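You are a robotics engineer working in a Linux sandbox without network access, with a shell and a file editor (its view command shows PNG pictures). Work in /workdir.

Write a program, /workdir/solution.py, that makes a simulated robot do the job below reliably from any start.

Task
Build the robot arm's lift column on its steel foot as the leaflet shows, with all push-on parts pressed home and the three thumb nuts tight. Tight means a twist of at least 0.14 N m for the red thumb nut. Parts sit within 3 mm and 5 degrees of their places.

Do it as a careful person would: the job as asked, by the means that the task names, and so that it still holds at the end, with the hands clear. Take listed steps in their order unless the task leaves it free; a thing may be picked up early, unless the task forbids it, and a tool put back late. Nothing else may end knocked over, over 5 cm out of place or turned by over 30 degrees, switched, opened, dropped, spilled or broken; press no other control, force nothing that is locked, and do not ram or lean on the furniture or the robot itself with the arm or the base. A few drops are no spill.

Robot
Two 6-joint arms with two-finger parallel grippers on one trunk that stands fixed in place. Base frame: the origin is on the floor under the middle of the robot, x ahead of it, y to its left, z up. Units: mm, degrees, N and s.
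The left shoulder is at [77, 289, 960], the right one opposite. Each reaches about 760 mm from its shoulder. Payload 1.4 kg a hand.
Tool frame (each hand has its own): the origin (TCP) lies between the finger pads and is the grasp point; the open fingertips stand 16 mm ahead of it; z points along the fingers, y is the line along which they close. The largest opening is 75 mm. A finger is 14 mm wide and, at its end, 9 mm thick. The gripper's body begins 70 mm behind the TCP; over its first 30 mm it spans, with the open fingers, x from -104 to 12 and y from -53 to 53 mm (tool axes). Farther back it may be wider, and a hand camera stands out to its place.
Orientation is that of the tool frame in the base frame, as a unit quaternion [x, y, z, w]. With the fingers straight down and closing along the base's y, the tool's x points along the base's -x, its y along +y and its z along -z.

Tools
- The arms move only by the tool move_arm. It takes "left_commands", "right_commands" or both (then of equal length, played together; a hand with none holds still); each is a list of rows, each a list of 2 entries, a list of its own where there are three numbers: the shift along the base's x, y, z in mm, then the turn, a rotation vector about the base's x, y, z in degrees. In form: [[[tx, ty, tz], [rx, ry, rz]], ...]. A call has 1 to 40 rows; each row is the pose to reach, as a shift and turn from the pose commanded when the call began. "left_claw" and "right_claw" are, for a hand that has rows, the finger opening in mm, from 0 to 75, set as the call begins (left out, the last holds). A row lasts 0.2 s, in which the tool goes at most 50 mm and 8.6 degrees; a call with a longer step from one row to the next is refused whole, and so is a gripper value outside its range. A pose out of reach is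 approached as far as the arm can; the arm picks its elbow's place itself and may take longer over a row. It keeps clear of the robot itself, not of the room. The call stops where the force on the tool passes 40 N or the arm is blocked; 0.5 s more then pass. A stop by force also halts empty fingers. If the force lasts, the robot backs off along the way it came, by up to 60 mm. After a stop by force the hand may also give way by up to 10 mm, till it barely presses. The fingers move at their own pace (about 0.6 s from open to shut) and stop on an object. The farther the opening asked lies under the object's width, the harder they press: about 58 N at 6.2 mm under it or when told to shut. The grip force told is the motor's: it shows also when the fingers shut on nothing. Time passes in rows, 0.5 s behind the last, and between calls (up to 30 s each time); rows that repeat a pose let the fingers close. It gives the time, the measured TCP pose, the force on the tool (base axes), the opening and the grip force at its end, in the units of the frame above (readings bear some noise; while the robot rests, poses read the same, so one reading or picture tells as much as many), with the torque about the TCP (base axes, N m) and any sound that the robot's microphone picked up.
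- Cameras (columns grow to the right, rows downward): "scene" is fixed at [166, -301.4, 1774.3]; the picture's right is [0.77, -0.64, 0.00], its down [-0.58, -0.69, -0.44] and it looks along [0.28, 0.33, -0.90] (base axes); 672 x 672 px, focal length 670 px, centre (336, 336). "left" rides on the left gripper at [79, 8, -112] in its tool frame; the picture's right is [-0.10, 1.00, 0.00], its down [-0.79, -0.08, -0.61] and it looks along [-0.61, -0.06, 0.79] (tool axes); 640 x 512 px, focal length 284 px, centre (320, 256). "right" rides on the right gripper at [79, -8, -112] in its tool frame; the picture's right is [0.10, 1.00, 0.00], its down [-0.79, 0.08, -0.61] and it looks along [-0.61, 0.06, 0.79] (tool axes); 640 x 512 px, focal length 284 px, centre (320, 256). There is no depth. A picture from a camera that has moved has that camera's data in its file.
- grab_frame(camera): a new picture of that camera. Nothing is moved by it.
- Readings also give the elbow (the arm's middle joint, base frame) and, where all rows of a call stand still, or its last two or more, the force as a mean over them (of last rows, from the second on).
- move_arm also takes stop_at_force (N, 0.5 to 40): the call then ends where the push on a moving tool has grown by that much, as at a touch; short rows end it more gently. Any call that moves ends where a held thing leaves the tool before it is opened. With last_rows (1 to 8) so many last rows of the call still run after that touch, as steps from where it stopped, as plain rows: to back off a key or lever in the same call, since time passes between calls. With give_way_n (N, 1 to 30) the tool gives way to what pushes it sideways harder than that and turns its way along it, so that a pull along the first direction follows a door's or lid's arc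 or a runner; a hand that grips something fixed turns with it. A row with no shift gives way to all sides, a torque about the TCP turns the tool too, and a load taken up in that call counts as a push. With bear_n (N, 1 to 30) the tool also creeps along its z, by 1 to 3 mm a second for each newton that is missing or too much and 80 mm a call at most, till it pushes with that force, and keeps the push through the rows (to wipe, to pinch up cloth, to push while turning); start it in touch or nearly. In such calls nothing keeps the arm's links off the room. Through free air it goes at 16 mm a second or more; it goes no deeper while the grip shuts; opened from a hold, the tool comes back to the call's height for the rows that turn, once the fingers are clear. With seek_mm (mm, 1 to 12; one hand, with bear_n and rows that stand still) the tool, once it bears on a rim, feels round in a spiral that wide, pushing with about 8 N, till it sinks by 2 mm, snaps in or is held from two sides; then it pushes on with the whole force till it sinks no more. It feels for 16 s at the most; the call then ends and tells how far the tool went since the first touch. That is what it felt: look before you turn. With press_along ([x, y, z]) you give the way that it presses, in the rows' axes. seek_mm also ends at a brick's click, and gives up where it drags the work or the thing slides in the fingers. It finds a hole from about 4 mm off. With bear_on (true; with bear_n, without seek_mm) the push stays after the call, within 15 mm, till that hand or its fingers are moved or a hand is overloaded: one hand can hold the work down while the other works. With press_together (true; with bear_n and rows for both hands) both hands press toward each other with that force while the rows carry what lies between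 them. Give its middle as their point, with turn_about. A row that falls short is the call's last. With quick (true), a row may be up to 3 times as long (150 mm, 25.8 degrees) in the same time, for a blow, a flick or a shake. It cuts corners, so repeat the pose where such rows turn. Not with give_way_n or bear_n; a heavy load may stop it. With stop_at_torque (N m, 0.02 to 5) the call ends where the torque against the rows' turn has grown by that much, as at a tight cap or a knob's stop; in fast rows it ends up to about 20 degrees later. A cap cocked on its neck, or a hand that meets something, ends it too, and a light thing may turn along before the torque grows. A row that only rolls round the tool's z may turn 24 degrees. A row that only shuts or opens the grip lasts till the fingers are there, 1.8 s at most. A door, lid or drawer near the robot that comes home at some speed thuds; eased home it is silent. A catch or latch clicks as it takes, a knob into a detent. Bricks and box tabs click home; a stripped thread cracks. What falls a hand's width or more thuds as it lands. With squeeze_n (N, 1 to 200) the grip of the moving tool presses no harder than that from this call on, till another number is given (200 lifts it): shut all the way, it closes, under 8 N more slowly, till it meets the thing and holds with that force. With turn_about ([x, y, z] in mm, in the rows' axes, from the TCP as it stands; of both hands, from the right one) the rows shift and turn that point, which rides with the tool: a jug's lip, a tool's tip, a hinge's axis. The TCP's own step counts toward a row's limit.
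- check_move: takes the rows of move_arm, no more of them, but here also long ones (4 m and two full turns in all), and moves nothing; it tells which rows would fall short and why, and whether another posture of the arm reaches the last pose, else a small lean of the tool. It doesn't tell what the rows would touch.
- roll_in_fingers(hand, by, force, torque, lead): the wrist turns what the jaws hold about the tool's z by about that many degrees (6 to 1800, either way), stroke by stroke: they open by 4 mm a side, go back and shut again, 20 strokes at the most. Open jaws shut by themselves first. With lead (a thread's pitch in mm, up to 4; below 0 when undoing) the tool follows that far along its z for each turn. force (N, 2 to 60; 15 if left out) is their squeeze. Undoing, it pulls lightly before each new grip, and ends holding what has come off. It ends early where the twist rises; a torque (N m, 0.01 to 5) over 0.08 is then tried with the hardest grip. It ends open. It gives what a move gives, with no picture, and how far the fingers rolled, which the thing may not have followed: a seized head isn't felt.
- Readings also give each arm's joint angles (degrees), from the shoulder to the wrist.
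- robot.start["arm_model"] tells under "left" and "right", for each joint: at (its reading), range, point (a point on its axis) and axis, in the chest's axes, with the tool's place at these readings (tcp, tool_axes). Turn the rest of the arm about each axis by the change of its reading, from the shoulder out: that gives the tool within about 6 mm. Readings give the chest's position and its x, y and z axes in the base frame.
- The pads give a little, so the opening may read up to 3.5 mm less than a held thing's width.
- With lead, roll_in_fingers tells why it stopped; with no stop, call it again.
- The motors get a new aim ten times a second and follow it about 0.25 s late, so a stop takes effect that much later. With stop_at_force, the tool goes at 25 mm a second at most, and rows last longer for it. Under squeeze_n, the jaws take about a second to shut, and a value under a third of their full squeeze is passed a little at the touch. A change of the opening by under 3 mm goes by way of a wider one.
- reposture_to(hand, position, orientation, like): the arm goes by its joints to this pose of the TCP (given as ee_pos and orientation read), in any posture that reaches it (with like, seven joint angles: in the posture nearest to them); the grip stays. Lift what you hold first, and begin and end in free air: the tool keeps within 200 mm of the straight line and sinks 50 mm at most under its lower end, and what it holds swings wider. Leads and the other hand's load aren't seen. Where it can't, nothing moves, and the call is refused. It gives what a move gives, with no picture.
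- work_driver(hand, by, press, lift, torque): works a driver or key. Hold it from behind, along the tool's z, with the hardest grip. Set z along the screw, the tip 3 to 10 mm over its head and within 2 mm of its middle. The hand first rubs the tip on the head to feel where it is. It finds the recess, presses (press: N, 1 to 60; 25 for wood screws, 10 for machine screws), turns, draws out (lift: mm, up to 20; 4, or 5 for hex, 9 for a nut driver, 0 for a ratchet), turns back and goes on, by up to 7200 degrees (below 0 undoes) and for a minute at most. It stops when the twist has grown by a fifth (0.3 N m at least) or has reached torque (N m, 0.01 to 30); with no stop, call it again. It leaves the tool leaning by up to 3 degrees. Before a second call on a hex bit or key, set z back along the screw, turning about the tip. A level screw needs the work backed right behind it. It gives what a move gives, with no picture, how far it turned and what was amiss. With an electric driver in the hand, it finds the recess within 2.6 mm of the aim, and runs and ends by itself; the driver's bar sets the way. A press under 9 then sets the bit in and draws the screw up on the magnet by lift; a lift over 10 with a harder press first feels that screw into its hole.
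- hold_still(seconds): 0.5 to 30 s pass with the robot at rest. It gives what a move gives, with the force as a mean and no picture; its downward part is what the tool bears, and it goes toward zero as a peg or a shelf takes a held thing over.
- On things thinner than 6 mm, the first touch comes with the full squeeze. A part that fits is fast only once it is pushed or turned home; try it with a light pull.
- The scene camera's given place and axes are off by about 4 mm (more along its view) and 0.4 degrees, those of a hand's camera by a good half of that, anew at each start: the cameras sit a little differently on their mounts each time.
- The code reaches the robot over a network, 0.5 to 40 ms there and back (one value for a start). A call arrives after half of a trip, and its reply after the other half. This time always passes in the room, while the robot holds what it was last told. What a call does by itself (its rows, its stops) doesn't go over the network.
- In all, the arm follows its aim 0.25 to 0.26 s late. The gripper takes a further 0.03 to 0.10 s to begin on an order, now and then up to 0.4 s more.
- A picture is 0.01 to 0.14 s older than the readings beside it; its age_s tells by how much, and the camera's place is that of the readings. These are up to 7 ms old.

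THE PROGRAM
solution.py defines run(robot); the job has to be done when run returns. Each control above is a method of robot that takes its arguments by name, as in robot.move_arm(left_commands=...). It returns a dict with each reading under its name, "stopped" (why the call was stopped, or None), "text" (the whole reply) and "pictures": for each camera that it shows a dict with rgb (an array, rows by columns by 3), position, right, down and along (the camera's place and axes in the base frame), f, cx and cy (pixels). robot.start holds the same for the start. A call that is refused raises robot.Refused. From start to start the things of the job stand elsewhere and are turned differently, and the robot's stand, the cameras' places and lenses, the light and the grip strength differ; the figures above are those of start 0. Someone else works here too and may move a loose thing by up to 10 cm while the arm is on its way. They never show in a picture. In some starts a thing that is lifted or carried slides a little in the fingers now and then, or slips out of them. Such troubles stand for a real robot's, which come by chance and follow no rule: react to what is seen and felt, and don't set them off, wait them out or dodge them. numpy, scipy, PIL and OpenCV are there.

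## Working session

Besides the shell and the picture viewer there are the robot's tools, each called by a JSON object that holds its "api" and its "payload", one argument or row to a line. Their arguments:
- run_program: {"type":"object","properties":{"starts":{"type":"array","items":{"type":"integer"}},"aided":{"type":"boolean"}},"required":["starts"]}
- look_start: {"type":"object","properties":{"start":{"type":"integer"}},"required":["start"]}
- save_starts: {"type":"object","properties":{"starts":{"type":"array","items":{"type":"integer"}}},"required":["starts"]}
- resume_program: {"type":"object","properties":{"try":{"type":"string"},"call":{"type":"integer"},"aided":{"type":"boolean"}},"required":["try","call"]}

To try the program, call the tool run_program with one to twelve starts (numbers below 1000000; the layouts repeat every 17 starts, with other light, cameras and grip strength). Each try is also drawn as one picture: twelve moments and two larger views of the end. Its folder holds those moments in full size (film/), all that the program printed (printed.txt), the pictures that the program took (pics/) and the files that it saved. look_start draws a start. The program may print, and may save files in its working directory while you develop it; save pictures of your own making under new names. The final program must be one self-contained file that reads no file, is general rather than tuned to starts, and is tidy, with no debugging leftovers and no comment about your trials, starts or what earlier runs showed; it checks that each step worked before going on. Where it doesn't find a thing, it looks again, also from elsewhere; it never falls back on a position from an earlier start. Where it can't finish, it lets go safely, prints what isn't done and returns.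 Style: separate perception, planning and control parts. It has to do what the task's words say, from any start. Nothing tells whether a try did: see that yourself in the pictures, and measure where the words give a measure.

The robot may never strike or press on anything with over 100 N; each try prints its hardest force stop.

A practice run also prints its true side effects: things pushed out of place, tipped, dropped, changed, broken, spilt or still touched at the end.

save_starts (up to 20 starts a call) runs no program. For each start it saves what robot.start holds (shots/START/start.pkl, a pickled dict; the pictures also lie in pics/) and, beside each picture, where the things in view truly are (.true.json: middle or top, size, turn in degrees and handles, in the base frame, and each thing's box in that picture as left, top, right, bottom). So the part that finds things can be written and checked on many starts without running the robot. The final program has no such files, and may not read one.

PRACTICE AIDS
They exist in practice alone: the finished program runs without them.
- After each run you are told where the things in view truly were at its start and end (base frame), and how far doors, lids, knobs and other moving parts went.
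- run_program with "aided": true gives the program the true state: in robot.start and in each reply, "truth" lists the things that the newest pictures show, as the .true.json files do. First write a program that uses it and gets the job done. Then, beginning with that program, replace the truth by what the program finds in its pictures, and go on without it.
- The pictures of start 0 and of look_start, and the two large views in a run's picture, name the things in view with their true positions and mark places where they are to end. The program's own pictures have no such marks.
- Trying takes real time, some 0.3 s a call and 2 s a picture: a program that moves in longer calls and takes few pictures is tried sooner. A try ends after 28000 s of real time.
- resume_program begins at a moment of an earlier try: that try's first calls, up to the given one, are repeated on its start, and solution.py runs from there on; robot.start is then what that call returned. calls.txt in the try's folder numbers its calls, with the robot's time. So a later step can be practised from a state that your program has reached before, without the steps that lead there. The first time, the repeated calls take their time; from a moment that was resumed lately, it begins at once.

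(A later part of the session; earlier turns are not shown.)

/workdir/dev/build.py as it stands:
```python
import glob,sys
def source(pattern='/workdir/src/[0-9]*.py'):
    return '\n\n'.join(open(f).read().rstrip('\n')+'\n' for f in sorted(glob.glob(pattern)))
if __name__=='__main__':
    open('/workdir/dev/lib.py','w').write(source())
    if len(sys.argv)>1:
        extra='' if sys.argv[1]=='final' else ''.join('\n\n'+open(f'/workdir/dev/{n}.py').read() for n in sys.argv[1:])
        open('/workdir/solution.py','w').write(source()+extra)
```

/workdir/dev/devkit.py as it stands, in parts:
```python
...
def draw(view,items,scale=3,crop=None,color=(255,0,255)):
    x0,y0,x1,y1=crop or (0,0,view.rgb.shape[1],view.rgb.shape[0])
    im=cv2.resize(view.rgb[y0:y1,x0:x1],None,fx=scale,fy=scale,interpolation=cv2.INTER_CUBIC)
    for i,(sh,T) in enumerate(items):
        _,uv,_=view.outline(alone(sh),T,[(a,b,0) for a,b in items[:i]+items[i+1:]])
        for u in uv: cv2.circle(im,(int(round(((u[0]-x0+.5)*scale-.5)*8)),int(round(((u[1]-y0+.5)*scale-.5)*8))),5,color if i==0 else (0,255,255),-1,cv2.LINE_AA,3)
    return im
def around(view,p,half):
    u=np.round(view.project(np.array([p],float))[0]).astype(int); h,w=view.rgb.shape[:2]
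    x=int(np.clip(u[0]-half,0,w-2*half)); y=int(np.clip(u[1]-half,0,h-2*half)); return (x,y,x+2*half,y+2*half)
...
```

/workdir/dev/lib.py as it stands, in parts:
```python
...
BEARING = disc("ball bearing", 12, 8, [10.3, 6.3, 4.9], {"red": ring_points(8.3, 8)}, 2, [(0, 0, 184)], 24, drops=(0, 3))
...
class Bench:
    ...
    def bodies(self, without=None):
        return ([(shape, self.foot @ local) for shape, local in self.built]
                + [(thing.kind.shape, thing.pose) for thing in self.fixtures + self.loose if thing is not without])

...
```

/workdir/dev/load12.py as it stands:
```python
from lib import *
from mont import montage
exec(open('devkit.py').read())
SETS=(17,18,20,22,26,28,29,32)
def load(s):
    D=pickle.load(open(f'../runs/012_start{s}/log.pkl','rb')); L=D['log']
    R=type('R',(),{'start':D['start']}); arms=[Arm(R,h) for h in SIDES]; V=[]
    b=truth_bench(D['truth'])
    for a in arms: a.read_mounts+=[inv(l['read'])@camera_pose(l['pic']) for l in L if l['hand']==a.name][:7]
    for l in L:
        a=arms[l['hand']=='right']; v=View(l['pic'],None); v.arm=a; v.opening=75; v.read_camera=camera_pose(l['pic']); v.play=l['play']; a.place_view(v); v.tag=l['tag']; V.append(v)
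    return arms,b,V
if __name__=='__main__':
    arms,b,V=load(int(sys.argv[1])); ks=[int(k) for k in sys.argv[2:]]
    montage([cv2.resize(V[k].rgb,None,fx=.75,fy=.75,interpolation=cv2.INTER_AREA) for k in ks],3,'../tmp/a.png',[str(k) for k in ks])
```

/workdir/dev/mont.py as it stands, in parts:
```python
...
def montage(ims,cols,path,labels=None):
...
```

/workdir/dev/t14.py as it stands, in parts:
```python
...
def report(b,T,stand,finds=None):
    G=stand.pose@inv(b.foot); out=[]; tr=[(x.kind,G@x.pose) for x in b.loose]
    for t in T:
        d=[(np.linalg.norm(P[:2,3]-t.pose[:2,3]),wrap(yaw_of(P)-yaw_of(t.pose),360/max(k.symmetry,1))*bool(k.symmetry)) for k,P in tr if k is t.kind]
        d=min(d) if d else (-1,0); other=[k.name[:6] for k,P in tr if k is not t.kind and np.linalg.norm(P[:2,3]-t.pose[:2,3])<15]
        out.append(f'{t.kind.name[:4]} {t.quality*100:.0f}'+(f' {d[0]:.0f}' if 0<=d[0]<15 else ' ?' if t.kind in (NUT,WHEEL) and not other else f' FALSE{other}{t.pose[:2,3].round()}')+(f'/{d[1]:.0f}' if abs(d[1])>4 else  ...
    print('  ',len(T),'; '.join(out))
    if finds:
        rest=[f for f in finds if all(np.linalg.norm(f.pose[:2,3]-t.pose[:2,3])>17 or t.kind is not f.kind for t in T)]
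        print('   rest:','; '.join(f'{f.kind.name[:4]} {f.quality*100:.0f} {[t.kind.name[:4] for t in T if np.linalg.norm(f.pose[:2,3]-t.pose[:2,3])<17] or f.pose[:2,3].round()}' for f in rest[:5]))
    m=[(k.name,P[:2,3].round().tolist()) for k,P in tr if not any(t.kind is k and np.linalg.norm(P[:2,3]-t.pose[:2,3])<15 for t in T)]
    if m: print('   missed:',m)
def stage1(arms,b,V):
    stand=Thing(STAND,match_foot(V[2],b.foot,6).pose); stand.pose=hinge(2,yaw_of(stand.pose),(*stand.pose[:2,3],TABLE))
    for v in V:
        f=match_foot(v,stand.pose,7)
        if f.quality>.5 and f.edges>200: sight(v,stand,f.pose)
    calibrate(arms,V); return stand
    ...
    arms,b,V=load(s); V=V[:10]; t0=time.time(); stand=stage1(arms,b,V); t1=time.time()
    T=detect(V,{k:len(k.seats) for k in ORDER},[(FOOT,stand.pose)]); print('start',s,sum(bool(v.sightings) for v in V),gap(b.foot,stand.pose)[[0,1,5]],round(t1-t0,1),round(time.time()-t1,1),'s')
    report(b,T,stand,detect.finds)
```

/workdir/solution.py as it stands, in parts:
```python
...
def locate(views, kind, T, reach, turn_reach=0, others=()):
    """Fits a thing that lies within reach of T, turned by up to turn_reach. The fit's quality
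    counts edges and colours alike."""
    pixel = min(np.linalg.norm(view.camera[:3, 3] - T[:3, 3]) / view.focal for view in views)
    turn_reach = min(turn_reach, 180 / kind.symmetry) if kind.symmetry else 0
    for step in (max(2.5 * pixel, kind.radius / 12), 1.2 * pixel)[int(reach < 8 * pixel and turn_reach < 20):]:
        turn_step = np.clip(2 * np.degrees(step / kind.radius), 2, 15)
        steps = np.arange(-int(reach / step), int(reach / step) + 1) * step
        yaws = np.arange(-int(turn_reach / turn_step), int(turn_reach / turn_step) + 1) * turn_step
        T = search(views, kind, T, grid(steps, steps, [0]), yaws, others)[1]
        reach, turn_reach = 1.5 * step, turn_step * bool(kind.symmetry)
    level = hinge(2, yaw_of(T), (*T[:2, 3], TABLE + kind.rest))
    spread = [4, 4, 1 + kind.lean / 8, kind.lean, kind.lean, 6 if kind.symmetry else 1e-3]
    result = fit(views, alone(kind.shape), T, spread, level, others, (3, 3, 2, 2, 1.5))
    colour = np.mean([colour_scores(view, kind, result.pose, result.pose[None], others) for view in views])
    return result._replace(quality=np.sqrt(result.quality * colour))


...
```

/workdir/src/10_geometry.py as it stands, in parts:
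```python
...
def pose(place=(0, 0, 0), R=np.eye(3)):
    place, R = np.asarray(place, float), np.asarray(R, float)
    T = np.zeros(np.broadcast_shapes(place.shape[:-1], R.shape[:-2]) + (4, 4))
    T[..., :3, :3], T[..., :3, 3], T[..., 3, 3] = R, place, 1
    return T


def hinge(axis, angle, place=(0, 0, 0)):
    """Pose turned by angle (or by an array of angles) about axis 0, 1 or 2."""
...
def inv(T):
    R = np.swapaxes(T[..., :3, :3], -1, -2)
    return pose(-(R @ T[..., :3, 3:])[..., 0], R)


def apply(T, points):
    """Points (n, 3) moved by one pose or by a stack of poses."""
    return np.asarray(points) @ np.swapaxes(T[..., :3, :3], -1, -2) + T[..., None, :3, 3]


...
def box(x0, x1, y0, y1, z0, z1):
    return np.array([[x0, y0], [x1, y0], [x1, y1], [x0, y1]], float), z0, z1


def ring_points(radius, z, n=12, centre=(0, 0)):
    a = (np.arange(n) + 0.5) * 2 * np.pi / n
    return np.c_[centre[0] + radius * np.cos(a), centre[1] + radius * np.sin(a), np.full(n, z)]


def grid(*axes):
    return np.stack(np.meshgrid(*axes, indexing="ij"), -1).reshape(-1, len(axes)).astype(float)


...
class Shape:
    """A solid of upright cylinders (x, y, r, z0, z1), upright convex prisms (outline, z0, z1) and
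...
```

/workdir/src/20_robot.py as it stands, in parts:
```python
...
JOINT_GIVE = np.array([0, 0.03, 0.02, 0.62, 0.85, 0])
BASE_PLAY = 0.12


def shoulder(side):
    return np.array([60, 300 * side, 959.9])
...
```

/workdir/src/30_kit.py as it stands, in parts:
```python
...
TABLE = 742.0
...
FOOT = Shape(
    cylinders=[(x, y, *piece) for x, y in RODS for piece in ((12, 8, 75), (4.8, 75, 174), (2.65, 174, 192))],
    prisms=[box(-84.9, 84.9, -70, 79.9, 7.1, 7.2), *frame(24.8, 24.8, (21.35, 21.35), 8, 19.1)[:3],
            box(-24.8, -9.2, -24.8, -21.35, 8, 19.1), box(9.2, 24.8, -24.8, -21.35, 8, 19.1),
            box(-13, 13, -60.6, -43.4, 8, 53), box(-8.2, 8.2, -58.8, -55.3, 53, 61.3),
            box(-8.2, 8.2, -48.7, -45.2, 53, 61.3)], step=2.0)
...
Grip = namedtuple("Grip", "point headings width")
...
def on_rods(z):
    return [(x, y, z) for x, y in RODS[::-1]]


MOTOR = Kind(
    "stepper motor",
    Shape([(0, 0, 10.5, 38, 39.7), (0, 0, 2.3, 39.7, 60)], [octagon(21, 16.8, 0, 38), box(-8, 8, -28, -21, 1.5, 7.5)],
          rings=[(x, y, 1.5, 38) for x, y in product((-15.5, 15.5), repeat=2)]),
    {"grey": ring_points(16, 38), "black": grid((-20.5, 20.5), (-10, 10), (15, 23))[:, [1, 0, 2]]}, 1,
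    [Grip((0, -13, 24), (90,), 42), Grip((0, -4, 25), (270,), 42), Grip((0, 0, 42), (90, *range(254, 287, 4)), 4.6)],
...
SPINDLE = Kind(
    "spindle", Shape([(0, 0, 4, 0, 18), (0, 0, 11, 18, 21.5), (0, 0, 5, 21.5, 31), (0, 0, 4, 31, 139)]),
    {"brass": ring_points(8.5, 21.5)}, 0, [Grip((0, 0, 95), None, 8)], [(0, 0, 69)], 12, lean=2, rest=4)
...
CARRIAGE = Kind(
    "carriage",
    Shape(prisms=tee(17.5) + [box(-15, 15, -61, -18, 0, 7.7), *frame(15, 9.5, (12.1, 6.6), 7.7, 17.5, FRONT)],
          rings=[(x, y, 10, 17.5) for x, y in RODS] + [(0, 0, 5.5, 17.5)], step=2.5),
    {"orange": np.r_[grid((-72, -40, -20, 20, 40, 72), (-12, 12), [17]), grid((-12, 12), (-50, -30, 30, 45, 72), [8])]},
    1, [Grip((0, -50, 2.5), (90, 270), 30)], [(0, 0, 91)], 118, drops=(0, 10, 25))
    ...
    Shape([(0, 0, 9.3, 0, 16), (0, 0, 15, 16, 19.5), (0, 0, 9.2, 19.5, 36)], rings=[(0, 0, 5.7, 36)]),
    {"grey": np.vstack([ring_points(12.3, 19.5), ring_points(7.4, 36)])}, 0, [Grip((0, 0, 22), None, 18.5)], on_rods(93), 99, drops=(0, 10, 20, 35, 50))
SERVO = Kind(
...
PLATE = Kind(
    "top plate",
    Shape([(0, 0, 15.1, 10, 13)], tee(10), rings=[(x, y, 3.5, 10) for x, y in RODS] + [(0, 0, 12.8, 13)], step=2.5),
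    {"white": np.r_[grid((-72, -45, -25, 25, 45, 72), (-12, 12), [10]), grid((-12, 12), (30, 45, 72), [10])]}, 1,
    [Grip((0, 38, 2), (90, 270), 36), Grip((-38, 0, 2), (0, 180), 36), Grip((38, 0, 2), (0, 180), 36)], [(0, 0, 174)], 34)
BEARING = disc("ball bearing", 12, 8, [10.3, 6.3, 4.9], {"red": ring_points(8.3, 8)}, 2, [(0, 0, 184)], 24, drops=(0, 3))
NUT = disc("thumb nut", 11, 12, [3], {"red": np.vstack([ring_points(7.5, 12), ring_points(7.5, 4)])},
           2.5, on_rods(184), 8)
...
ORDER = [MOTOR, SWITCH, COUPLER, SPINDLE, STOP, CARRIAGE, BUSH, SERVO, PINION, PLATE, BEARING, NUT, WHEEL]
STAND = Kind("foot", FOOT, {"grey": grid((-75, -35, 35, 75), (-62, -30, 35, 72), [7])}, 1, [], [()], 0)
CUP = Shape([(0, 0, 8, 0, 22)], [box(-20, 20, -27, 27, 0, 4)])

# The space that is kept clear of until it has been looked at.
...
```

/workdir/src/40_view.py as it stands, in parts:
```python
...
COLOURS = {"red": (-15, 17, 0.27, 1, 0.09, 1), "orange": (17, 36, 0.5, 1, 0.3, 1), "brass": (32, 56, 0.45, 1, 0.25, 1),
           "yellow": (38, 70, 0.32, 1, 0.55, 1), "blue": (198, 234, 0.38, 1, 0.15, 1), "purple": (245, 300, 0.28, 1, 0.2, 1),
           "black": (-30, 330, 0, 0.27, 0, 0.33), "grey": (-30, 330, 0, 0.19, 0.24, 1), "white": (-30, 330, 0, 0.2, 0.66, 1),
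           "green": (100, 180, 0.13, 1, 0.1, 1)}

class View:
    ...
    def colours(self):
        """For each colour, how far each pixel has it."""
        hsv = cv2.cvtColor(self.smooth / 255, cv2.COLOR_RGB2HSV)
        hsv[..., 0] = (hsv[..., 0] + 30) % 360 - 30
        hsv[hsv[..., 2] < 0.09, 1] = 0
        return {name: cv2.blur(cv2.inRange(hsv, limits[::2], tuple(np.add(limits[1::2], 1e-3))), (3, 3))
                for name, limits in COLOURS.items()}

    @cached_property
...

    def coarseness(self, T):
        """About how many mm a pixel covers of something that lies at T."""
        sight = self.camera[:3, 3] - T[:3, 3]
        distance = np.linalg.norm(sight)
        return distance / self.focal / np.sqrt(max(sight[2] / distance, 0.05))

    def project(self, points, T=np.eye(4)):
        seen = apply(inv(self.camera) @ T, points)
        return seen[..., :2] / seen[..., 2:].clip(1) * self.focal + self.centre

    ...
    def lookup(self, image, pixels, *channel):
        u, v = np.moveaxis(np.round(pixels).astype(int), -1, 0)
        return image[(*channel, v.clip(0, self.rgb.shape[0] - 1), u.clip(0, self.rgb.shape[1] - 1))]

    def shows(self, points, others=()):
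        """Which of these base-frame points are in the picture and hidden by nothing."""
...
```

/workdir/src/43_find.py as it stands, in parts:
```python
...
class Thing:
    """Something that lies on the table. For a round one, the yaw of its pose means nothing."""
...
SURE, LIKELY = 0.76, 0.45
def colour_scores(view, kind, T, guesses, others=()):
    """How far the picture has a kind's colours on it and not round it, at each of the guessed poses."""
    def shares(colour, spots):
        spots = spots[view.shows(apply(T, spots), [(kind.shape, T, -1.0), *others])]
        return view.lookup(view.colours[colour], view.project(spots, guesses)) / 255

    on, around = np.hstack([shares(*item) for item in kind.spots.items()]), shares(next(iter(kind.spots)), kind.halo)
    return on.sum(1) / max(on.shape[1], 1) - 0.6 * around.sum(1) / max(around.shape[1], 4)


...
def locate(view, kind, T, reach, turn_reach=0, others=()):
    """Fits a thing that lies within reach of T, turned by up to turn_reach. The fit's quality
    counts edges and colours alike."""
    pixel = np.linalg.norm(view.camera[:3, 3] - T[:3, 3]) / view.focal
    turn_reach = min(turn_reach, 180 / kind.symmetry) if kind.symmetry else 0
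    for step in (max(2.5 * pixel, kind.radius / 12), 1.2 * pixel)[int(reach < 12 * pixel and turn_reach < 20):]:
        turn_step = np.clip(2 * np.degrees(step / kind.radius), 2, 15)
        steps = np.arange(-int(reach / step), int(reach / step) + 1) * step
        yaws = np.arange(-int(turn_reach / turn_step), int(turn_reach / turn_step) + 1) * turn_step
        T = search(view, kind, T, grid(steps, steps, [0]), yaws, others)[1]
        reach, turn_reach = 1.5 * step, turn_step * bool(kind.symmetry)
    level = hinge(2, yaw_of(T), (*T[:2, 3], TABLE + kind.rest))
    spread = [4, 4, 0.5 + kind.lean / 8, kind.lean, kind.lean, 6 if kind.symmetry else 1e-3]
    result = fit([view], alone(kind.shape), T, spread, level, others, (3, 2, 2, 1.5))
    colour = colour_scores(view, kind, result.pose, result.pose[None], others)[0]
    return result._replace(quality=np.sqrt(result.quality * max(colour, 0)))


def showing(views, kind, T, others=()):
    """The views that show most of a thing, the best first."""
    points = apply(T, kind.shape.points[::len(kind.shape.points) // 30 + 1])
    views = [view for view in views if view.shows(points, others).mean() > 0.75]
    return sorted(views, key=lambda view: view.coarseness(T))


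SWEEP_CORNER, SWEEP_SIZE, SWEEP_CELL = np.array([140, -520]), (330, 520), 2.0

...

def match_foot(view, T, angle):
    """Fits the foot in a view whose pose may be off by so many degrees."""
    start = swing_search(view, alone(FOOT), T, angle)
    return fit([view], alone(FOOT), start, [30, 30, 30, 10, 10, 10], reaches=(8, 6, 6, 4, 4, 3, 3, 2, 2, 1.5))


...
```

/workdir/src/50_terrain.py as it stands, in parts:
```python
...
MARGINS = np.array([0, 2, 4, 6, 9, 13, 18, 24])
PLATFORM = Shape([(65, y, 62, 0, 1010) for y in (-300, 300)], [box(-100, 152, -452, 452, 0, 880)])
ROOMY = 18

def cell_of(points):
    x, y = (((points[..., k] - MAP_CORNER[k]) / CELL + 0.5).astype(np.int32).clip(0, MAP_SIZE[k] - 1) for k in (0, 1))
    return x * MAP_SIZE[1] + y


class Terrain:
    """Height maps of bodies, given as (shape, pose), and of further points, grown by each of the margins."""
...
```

View /workdir/tmp/a.png

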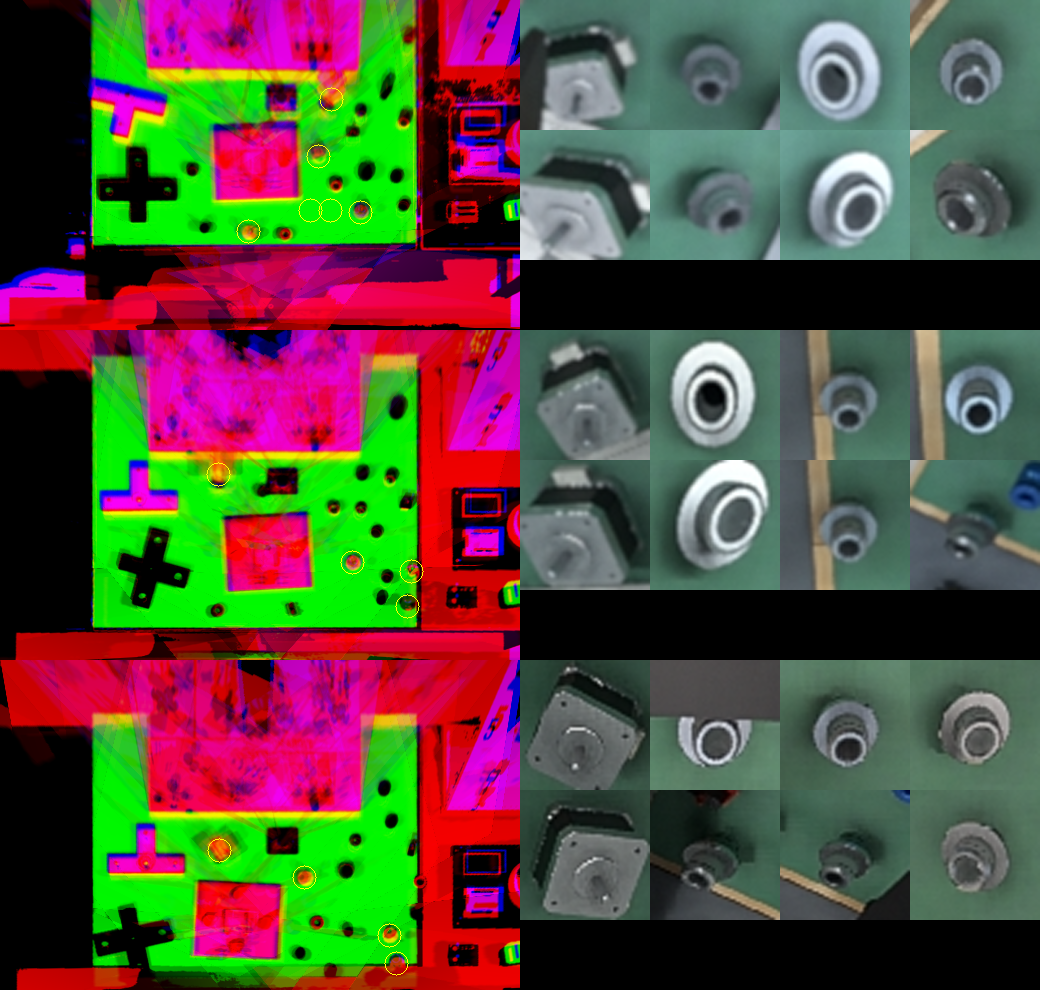

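```bash
cd /workdir; python - <<'EOF'
p='src/30_kit.py'; s=open(p).read()
s=s.replace('''{"grey": ring_points(16, 38), "black": grid((-20.5, 20.5), (-10, 10), (15, 23))[:, [1, 0, 2]]}, 1,''',
 '''{"bare": ring_points(17, 2), "grey": ring_points(15, 38), "black": ring_points(20.5, 19)}, 1,''')
s=s.replace('''{"grey": np.vstack([ring_points(12.3, 19.5), ring_points(7.4, 36)])}, 0, [Grip((0, 0, 22), None, 18.5)], on_rods(93), 99, drops=(0, 10, 20, 35, 50))''',
 '''{"bare": ring_points(12.3, 19.5), "grey": ring_points(7.4, 36)}, 0,
    [Grip((0, 0, 22), None, 18.5)], on_rods(93), 99, drops=(0, 10, 20, 35, 50))''')
s=s.replace('''CUP = Shape([(0, 0, 8, 0, 22)], [box(-20, 20, -27, 27, 0, 4)])
''','''CUP = Shape([(0, 0, 8, 0, 22)], [box(-22, 22, -28, 28, 0, 4)])
MOTOR_PLUG = grid((-5, 0, 5), (-26, -24), [7.5])
LEAFLET_WIDTH = 420
LEAFLET = Shape(prisms=[box(k * 6, 200, -225, 225, 0, k * 10.4 + 14) for k in range(25)])
''')
open(p,'w').write(s)
p='src/40_view.py'; s=open(p).read()
s=s.replace('''        """For each colour, how far each pixel has it."""''','''        """For each colour, how far each pixel has it. "bare" is anything but the green of the mat."""''')
s=s.replace('''        return {name: cv2.blur(cv2.inRange(hsv, limits[::2], tuple(np.add(limits[1::2], 1e-3))), (3, 3))
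                for name, limits in COLOURS.items()}
''','''        shares = {name: cv2.blur(cv2.inRange(hsv, limits[::2], tuple(np.add(limits[1::2], 1e-3))), (3, 3))
                  for name, limits in COLOURS.items()}
        return shares | {"bare": 255 - shares["green"]}
''')
s=s.replace('"green": (100, 180, 0.13, 1, 0.1, 1)','"green": (100, 180, 0.17, 1, 0.08, 1)')
s=s.replace('''    def coarseness(''','''    def fade(self):
        """Frees the memory of the picture; the sightings stay."""
        for name in ("rgb", "smooth", "edge_maps", "colours", "clear"):
            self.__dict__.pop(name, None)

    def coarseness(''')
open(p,'w').write(s)
p='src/43_find.py'; s=open(p).read()
a=s.index('SWEEP_CORNER, SWEEP_SIZE'); b=s.index('def match_foot')
s=s[:a]+'''SWEEP_CORNER, SWEEP_SIZE, SWEEP_CELL = np.array([140, -540]), (380, 540), 2.0
SWEEP_PLACES = (SWEEP_CORNER + grid(*map(np.arange, SWEEP_SIZE)) * SWEEP_CELL).reshape(*SWEEP_SIZE, 2)


def top_down(views, colour, height):
    """A map of how far the views agree on a colour at this height above the table."""
    plane = np.array([[0, SWEEP_CELL, SWEEP_CORNER[0]], [SWEEP_CELL, 0, SWEEP_CORNER[1]], [0, 0, TABLE + height], [0, 0, 1]])
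    total, cover = np.zeros((2, *SWEEP_SIZE), np.float32)
    for view in views:
        lens = np.array([[view.focal, 0, view.centre[0]], [0, view.focal, view.centre[1]], [0, 0, 1]])
        mapping, eye = lens @ inv(view.camera)[:3] @ plane, view.camera[:3, 3]
        depth = mapping[2, 0] * np.arange(SWEEP_SIZE[1]) + mapping[2, 1] * np.arange(SWEEP_SIZE[0])[:, None] + mapping[2, 2]
        has, clear = (cv2.warpPerspective(image, mapping, SWEEP_SIZE[::-1], flags=cv2.INTER_LINEAR | cv2.WARP_INVERSE_MAP)
                      for image in (view.colours[colour], view.clear))
        shadow = eye[0] + (PLATFORM_EDGE - eye[0]) * (eye[2] - TABLE) / max(eye[2] - PLATFORM_TOP, 1)
        weight = clear / 255 * (depth > 30) * (SWEEP_PLACES[..., 0] > shadow) * (300 / depth.clip(200)) ** 3
        total += weight * has / 255
        cover += weight
    return total / (cover + 0.05)


def find_mat(views):
    """The corners (least and greatest x and y) of the work mat."""
    green = cv2.morphologyEx(np.uint8(top_down(views, "green", 0) > 0.4), cv2.MORPH_OPEN, np.ones((5, 5)))
    _, labels, stats, _ = cv2.connectedComponentsWithStats(green)
    places = SWEEP_PLACES[labels == 1 + stats[1:, cv2.CC_STAT_AREA].argmax()]
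    return np.percentile(places, (0.1, 99.9), axis=0)


def find_surroundings(views, mat):
    """The leaflet that leans at the back of the mat, and the space beyond the mat, as bodies."""
    width = int(LEAFLET_WIDTH / SWEEP_CELL)
    paper = cv2.blur(top_down(views, "grey", 0) - top_down(views, "green", 0), (width, 25))
    front = cv2.blur(top_down(views, "green", 0), (width, 7))
    edge = SWEEP_PLACES[np.unravel_index((np.roll(paper, -13, 0) + np.roll(front, 4, 0)).argmax(), SWEEP_SIZE)]
    (_, right), (far, left) = mat
    beyond = [box(max(far, edge[0] + 110) + 15, 1200, -900, 900, 0, 900)]
    for distance, height in ((55, 50), (125, 240)):
        beyond += [box(150, 1200, -900, right - distance, 0, height), box(150, 1200, left + distance, 900, 0, height)]
    return [(LEAFLET, pose([*edge, TABLE])), (Shape(prisms=beyond), pose((0, 0, TABLE)))]


def colour_peaks(views, kind, count, allowed=1):
    """The places on the table where the views best agree on a patch of a kind's first colour."""
    colour, spots = next(iter(kind.spots.items()))
    share = top_down(views, colour, kind.rest + spots[:, 2].max())
    size = np.linalg.norm(spots[:, :2], axis=1).mean() / SWEEP_CELL
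    heat = (cv2.GaussianBlur(share, (0, 0), 0.7 * size) - cv2.GaussianBlur(share, (0, 0), 1.8 * size)) * allowed
    cells = np.argwhere((heat == cv2.dilate(heat, np.ones((13, 13)))) & (heat > 0.02))
    return [pose([*SWEEP_PLACES[tuple(cell)], TABLE + kind.rest]) for cell in cells[np.argsort(-heat[tuple(cells.T)])[:count]]]


def plug_scores(views, T, others):
    """For each quarter turn of the motor at T, how likely the views make it that its plug is there."""
    scores = []
    for turned in T @ hinge(2, np.arange(4) * 90):
        points, shares = apply(turned, MOTOR_PLUG), [(0.4, 2)]
        for view in views:
            seen = view.project(points[view.shows(points, [(MOTOR.shape, turned, -0.3), *others])])
            shares += [(share / 255, view.coarseness(T) ** -2) for share in view.lookup(view.colours["grey"], seen)]
        scores.append(np.average(np.array(shares)[:, 0], weights=np.array(shares)[:, 1]))
    return np.array(scores)


def recognise(views, kind, T, others):
    """A thing of this kind near T, as the views that show it best have it; or None."""
    thing, qualities, views = Thing(kind, T), [], showing(views, kind, T, others)
    for view in views[:3]:
        result = locate(view, kind, thing.pose, *((10, 8) if thing.seen else (8 + kind.radius / 3, 180)), others)
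        if kind in (CARRIAGE, PLATE) and not thing.seen and LIKELY - 0.1 < result.quality < 0.8:
            turned = [locate(view, kind, result.pose @ hinge(2, yaw), 12, 8, others) for yaw in (90, 180, 270)]
            result = max(result, *turned, key=lambda other: other.quality)
        qualities.append(result.quality)
        if result.quality > LIKELY:
            thing.pose = thing.pose if thing.seen else result.pose
            thing.seen.append((view, result.pose))
        elif len(qualities) > len(thing.seen) + 1 or not thing.seen and result.quality < LIKELY - 0.15:
            break
    if not thing.seen:
        return None
    thing.quality = np.mean(sorted(qualities + [LIKELY])[-2:])
    if kind is MOTOR:
        scores = plug_scores(views, thing.pose, others)
        quarter = hinge(2, 90 * scores.argmax())
        thing.pose, thing.seen = thing.pose @ quarter, [(view, T @ quarter) for view, T in thing.seen]
        thing.quality = min(thing.quality, LIKELY + 0.05 + np.ptp(np.sort(scores)[-2:]) * 0.7)
    return thing


def detect(views, wanted, known, mat):
    """Finds things on the table, given how many of each kind are wanted and the bodies that are known."""
    others, finds = [(shape, T, 1.0) for shape, T in known + [(PLATFORM, np.eye(4))]], []

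    def beside_mat(places):
        return np.linalg.norm(places - places.clip(*mat), axis=-1)

    allowed = (Terrain(known).levels[3][cell_of(SWEEP_PLACES)] < TABLE + 3) * np.where(beside_mat(SWEEP_PLACES) < 20, 1, 0.2)
    for kind in sorted(wanted, key=lambda kind: "bare" in kind.spots):
        for thing in (thing for thing in finds if "bare" in kind.spots and thing.quality > SURE):
            allowed[np.linalg.norm(SWEEP_PLACES - thing.pose[:2, 3], axis=2) < 0.8 * thing.kind.radius + 6] = 0
        for T in colour_peaks(views, kind, wanted[kind] + 5, allowed):
            if sum(thing.quality > SURE and thing.kind is kind for thing in finds) < wanted[kind] + (kind is NUT):
                finds += filter(None, [recognise(views, kind, T, others)])
    finds.sort(key=lambda thing: -thing.quality)
    places = np.array([thing.pose[:2, 3] for thing in finds]).reshape(-1, 2)
    slots = [kind for kind, count in wanted.items() for _ in range(count)]
    merit, choice = np.zeros((len(slots), len(finds))), {}
    for thing, place in zip(finds, places):
        first = np.argmax(np.linalg.norm(places - place, axis=1) < max(17, 0.8 * thing.kind.radius))
        for slot in (slot for slot, kind in enumerate(slots) if kind is thing.kind and (slot, first) not in choice):
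            merit[slot, first], choice[slot, first] = thing.quality - LIKELY - 0.25 * (beside_mat(place) > 30), thing
    detect.finds = finds
    return [choice[pair] for pair in zip(*linear_sum_assignment(merit.clip(0), maximize=True)) if merit[pair] > 0]


'''+s[b:]
open(p,'w').write(s)
p='src/50_terrain.py'; s=open(p).read()
s=s.replace('''PLATFORM = Shape([(65, y, 62, 0, 1010) for y in (-300, 300)], [box(-100, 152, -452, 452, 0, 880)])\n''','')
open(p,'w').write(s)
p='src/20_robot.py'; s=open(p).read()
s=s.replace('''BASE_PLAY = 0.12
''','''BASE_PLAY = 0.12
PLATFORM_EDGE, PLATFORM_TOP = 152, 880
PLATFORM = Shape([(65, y, 62, 0, 1010) for y in (-300, 300)], [box(-100, PLATFORM_EDGE, -452, 452, 0, PLATFORM_TOP)])
''')
open(p,'w').write(s)
p='dev/t14.py'; s=open(p).read()
s=s.replace("T=detect(V,{k:len(k.seats) for k in ORDER},[(FOOT,stand.pose)]);","mat=find_mat(V); sur=find_surroundings(V,mat); sp=(stand.pose@inv(b.foot)@[t for t in b.loose if t.kind is SPINDLE][0].pose)[:2,3]; print('mat',(mat-sp).ravel(),'leaf',sur[0][1][:2,3]-sp); T=detect(V,{k:len(k.seats) for k in ORDER},[(FOOT,stand.pose),sur[0]],mat);")
s=s.replace("    print('  ',len(T),'; '.join(out))","    print('  ',len(T),'; '.join(o for o,t in zip(out,T) if t.quality<SURE or 'F' in o or '/' in o))")
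open(p,'w').write(s)
EOF
cd dev; python build.py; (python t14.py 17 18 20 22 > ../tmp/o1.txt 2>&1 &  python t14.py 26 28 29 32 > ../tmp/o2.txt 2>&1; wait); cat ../tmp/o1.txt ../tmp/o2.txt
```

```text
mat [-290.96 -269.6   247.04  378.4 ] leaf [57.04 58.4 ]
start 17 10 [-0.59  8.1  -0.12] 7.2 9.7 s
   18 limi 73 2; spin 61 3; rod  74 3; rod  56 2; serv 74 3/-5; ball 65 2
   rest: thum 74 ['ball']; ball 64 ['thum']; ball 61 ['thum']; ball 59 ['thum']; thum 54 ['limi']
   missed: [('stepper motor', [598.0, -145.0]), ('rod bearing', [378.0, -144.0]), ('rod bearing', [378.0, -104.0])]
mat [-291.07 -268.56  250.93  379.44] leaf [58.93 55.44]
start 18 9 [0.72 2.   0.07] 6.2 10.9 s
   16 limi 75 1; spin 67 4; ball 63 FALSE[][ 305. -254.]; thum 89 FALSE['ball b'][ 439. -204.]
   rest: thum 81 ['ball']; ball 70 ['thum']; ball 65 ['thum']; spin 64 ['pini']; serv 60 ['shaf']
   missed: [('stepper motor', [508.0, 81.0]), ('ball bearing', [440.0, -202.0]), ('rod bearing', [314.0, -306.0]), ('rod bearing', [245.0, -298.0])]
mat [-290.26 -268.56  251.74  377.44] leaf [57.74 55.44]
start 20 9 [ 1.03 -6.82  0.08] 5.7 11.0 s
   18 limi 65 1; bump 63 1; carr 69 1; rod  53 FALSE['steppe'][414.  77.]; rod  50 0; ball 74 2
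   rest: thum 86 ['ball']; ball 71 ['thum']; ball 64 ['thum']; ball 63 ['thum']; bump 56 ['rod ']
   missed: [('stepper motor', [416.0, 79.0]), ('rod bearing', [191.0, -276.0])]
mat [-290.23 -269.22  251.77  378.78] leaf [49.77 64.78]
start 22 10 [-1.55  1.18  0.65] 6.0 11.5 s
   18 step 71 2; spin 64 3; bump 65 3; rod  52 1; ball 67 FALSE[][ 416. -351.]; thum 86 FALSE['ball b'][ 466. -197.]
   rest: thum 84 ['ball']; ball 66 ['thum']; ball 66 ['thum']; ball 66 ['thum']; spin 53 ['pini']
   missed: [('ball bearing', [468.0, -195.0]), ('rod bearing', [468.0, -344.0])]
mat [-289.33 -269.93  254.67  380.07] leaf [56.67 58.07]
start 26 9 [ -4.01 -14.15   0.46] 6.7 9.5 s
   16 rod  74 1; rod  68 1; hand 76 1
   rest: thum 82 ['ball']; ball 66 ['thum']; ball 66 ['thum']; ball 65 ['thum']; serv 56 ['shaf']
   missed: [('stepper motor', [492.0, 241.0]), ('carriage', [264.0, 382.0]), ('rod bearing', [605.0, -94.0])]
mat [-290.26 -269.94  253.74  378.06] leaf [61.74 98.06]
start 28 10 [-2.74  0.88  0.26] 6.1 9.6 s
   18 step 45 FALSE[][422. 203.]/115; rod  75 1; rod  70 2; thum 89 FALSE['ball b'][ 315. -157.]
   rest: ball 79 ['thum']; ball 63 ['thum']; ball 62 ['thum']; serv 55 ['shaf']; thum 52 ['limi']
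   missed: [('stepper motor', [498.0, 69.0]), ('ball bearing', [315.0, -156.0])]
mat [-290.38 -268.54  251.62  379.46] leaf [57.62 79.46]
start 29 10 [-0.34  6.63 -0.  ] 6.4 12.3 s
   19 step 74 2; limi 74 2; spin 72 3; rod  76 3; serv 86 1/-7; ball 75 0
   rest: thum 87 ['ball']; ball 66 ['thum']; ball 63 ['thum']; spin 62 ['pini']; ball 61 ['thum']
mat [-291.14 -270.33  242.86  377.67] leaf [54.86 43.67]
start 32 10 [-4.18 -0.28  0.44] 6.5 10.9 s
   18 limi 62 2/5; rod  67 2; rod  64 1; ball 74 1
   rest: thum 86 ['ball']; ball 67 ['thum']; ball 65 ['thum']; ball 63 ['thum']; thum 61 ['limi']
   missed: [('stepper motor', [594.0, 64.0])]
```

```bash
cd /workdir/dev; cat > t15.py <<'EOF'
from t14 import *
ims=[]
for s in (17,18,22,28):
    arms,b,V=load(s); stand=stage1(arms,b,V[:10]); G=stand.pose@inv(b.foot); mat=find_mat(V[:10])
    T=detect(V[:10],{NUT:4},[(FOOT,stand.pose)],mat); B=[G@t.pose for t in b.loose if t.kind is BEARING][0]
    T.sort(key=lambda t:np.linalg.norm(t.pose[:2,3]-B[:2,3]))
    for t,k in zip(T[:3],(BEARING,NUT,NUT)):
        for VV in (V[:10],V[10:]):
            v=(showing(VV,k,t.pose,[(FOOT,stand.pose,1)]) or showing(V,k,t.pose))[0]; f=locate(v,k,t.pose,10)
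            ims.append(draw(v,[],5,around(v,f.pose[:3,3]+[0,0,6],20)))
montage(ims,6,'../tmp/a.png')
EOF
python t15.py
```

```text
(no output)
```

View /workdir/tmp/a.png

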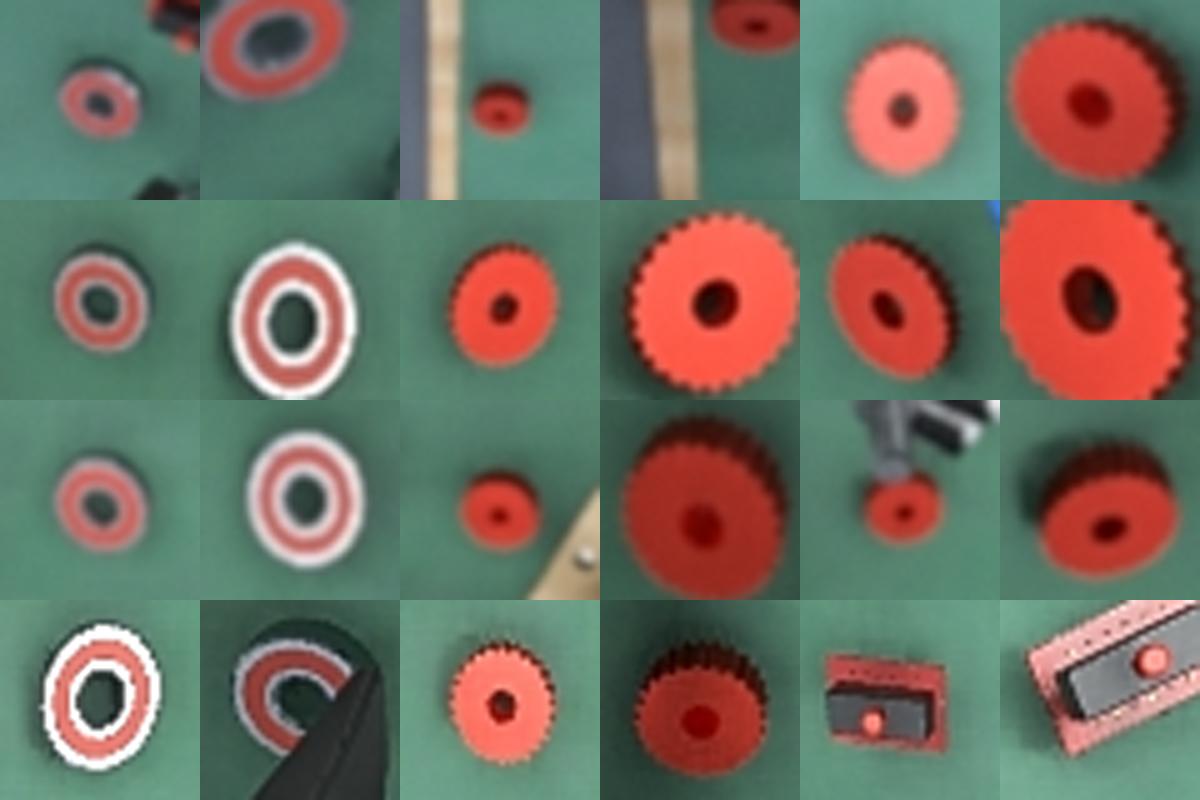

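```bash
cd /workdir; python - <<'EOF'
p='src/30_kit.py'; s=open(p).read()
s=s.replace('''{"bare": ring_points(17, 2), "grey": ring_points(15, 38), "black": ring_points(20.5, 19)}, 1,''',
 '''{"not green": np.vstack([ring_points(16, 38), ring_points(20.5, 19)]), "grey": ring_points(15, 38)}, 1,''')
s=s.replace('"bare"','"not green"')
s=s.replace('{"red": ring_points(8.3, 8)}','{"red": ring_points(8.3, 8), "not red": ring_points(4.3, 8)}')
s=s.replace('{"red": np.vstack([ring_points(7.5, 12), ring_points(7.5, 4)])}','{"red": np.vstack([ring_points(9, 12, 6), ring_points(4.7, 12)])}')
open(p,'w').write(s)
p='src/40_view.py'; s=open(p).read()
s=s.replace(' "bare" is anything but the green of the mat.','')
s=s.replace('''        shares = {name: cv2.blur(cv2.inRange(hsv, limits[::2], tuple(np.add(limits[1::2], 1e-3))), (3, 3))
                  for name, limits in COLOURS.items()}
        return shares | {"bare": 255 - shares["green"]}
''','''        shares = {name: cv2.GaussianBlur(cv2.inRange(hsv, limits[::2], tuple(np.add(limits[1::2], 1e-3))), (3, 3), 0.7)
                  for name, limits in COLOURS.items()}
        return shares | {f"not {name}": 255 - shares[name] for name in ("green", "red")}
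''')
open(p,'w').write(s)
p='src/43_find.py'; s=open(p).read()
s=s.replace('''    on, around = np.hstack([shares(*item) for item in kind.spots.items()]), shares(next(iter(kind.spots)), kind.halo)
    return on.sum(1) / max(on.shape[1], 1) - 0.6 * around.sum(1) / max(around.shape[1], 4)
''','''    on = [share.mean(1) for share in map(shares, kind.spots, kind.spots.values()) if share.size] or [np.zeros(len(guesses))]
    around = shares(next(iter(kind.spots)), kind.halo)
    return (np.mean(on, 0) + np.min(on, 0)) / 2 * (1 - 0.6 * around.sum(1) / max(around.shape[1], 4))
''')
s=s.replace("np.sqrt(result.quality * max(colour, 0))","np.sqrt(result.quality * colour)")
a=s.index('def colour_peaks'); b=s.index('def plug_scores')
s=s[:a]+'''def colour_peaks(views, kind, count, allowed=1):
    """The places on the table where the views best agree on a patch of a kind's colours."""
    heat = 0
    for colour, spots in kind.spots.items():
        if colour != "not red":
            share = top_down(views, colour, kind.rest + spots[:, 2].max()) * np.float32(allowed)
            size = np.linalg.norm(spots[:, :2], axis=1).mean() / SWEEP_CELL
            heat += (cv2.GaussianBlur(share, (0, 0), 0.7 * size) - cv2.GaussianBlur(share, (0, 0), 1.8 * size)) * allowed
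    cells = np.argwhere((heat == cv2.dilate(heat, np.ones((13, 13)))) & (heat > 0.02))
    return [pose([*SWEEP_PLACES[tuple(cell)], TABLE + kind.rest]) for cell in cells[np.argsort(-heat[tuple(cells.T)])[:count]]]


'''+s[b:]
s=s.replace('"bare"','"not green"')
s=s.replace('''    paper = cv2.blur(top_down(views, "grey", 0) - top_down(views, "green", 0), (width, 25))
    front = cv2.blur(top_down(views, "green", 0), (width, 7))
    edge = SWEEP_PLACES[np.unravel_index((np.roll(paper, -13, 0) + np.roll(front, 4, 0)).argmax(), SWEEP_SIZE)]
''','''    green = top_down(views, "green", 0)
    paper, front = cv2.blur(top_down(views, "grey", 0) - green, (width, 11)), cv2.blur(green, (width, 5))
    edge = SWEEP_PLACES[np.unravel_index((np.roll(paper, -5, 0) + np.roll(front, 3, 0)).argmax(), SWEEP_SIZE)]
''')
s=s.replace("* np.where(beside_mat(SWEEP_PLACES) < 20, 1, 0.2)","* np.clip(1 - beside_mat(SWEEP_PLACES) / 60, 0.2, 1)")
open(p,'w').write(s)
EOF
cd dev; python build.py; (python t14.py 17 18 20 22 > ../tmp/o1.txt 2>&1 &  python t14.py 26 28 29 32 > ../tmp/o2.txt 2>&1; wait); cat ../tmp/o1.txt ../tmp/o2.txt | sed 's/mat.*leaf/leaf/'
```

```text
leaf [59.04 58.4 ]
start 17 10 [-0.59  8.1  -0.12] 8.6 17.8 s
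   19 step 49 FALSE[][649.  58.]/93; limi 73 2; spin 64 3; rod  74 3; rod  55 2; serv 75 3/-5; ball 57 2
   rest: thum 63 ['ball']; serv 54 ['shaf']; thum 53 ['limi']; rod  52 [654. 179.]; rod  45 [573. 203.]
   missed: [('stepper motor', [598.0, -145.0]), ('rod bearing', [378.0, -144.0]), ('rod bearing', [378.0, -104.0])]
leaf [60.93 55.44]
start 18 9 [0.72 2.   0.07] 9.2 19.0 s
   19 step 64 2; limi 74 1; spin 67 4; rod  58 1; rod  50 FALSE[][556. 191.]; ball 68 2
   rest: spin 65 ['pini']; serv 61 ['shaf']; thum 60 ['ball']; thum 50 ['limi']; step 47 [551. -94.]
   missed: [('rod bearing', [245.0, -298.0])]
leaf [59.74 55.44]
start 20 9 [ 1.03 -6.82  0.08] 7.5 12.5 s
   19 limi 66 1; bump 64 1; carr 69 1; rod  54 FALSE[][495.  38.]; rod  51 1; ball 66 2
   rest: thum 70 ['ball']; bump 55 ['limi']; bump 55 ['rod ']; shaf 54 ['serv']; bump 53 [ 190. -283.]
   missed: [('rod bearing', [191.0, -276.0])]
leaf [53.77 64.78]
start 22 10 [-1.55  1.18  0.65] 9.6 15.2 s
   19 step 71 2; spin 66 3; bump 65 3; rod  63 1; rod  54 FALSE[][592. 101.]; ball 61 3
   rest: thum 72 ['ball']; thum 55 ['limi']; rod  54 [590. 151.]; spin 53 ['pini']; rod  50 [ 551. -343.]
   missed: [('rod bearing', [552.0, -343.0])]
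leaf [58.67 58.07]
start 26 9 [ -4.01 -14.15   0.46] 7.2 11.9 s
   18 rod  73 1; rod  67 1; rod  49 1; ball 74 1
   rest: thum 71 ['ball']; serv 56 ['shaf']
   missed: [('carriage', [264.0, 382.0])]
leaf [63.74 98.06]
start 28 10 [-2.74  0.88  0.26] 8.0 12.7 s
   18 rod  76 1; rod  54 FALSE[][551. 263.]; serv 89 1/-10
   rest: serv 56 ['shaf']; thum 51 ['limi']; rod  48 [556. 297.]; step 48 ['rod ']; thum 47 ['ball']
   missed: [('rod bearing', [483.0, -79.0])]
leaf [59.62 79.46]
start 29 10 [-0.34  6.63 -0.  ] 8.9 19.4 s
   19 step 73 2; limi 72 2; spin 73 3; rod  76 3; serv 86 1/-7
   rest: spin 62 ['pini']; serv 58 ['shaf']; thum 53 ['limi']; rod  47 [589. 245.]; rod  47 [590. 209.]
leaf [56.86 43.67]
start 32 10 [-4.18 -0.28  0.44] 8.8 19.4 s
   19 step 73 1/4; limi 64 2/5; rod  67 2; rod  66 1; ball 73 1
   rest: thum 62 ['limi']; thum 58 ['ball']; serv 56 ['shaf']; thum 48 [368. 243.]; rod  47 [644. 134.]
```

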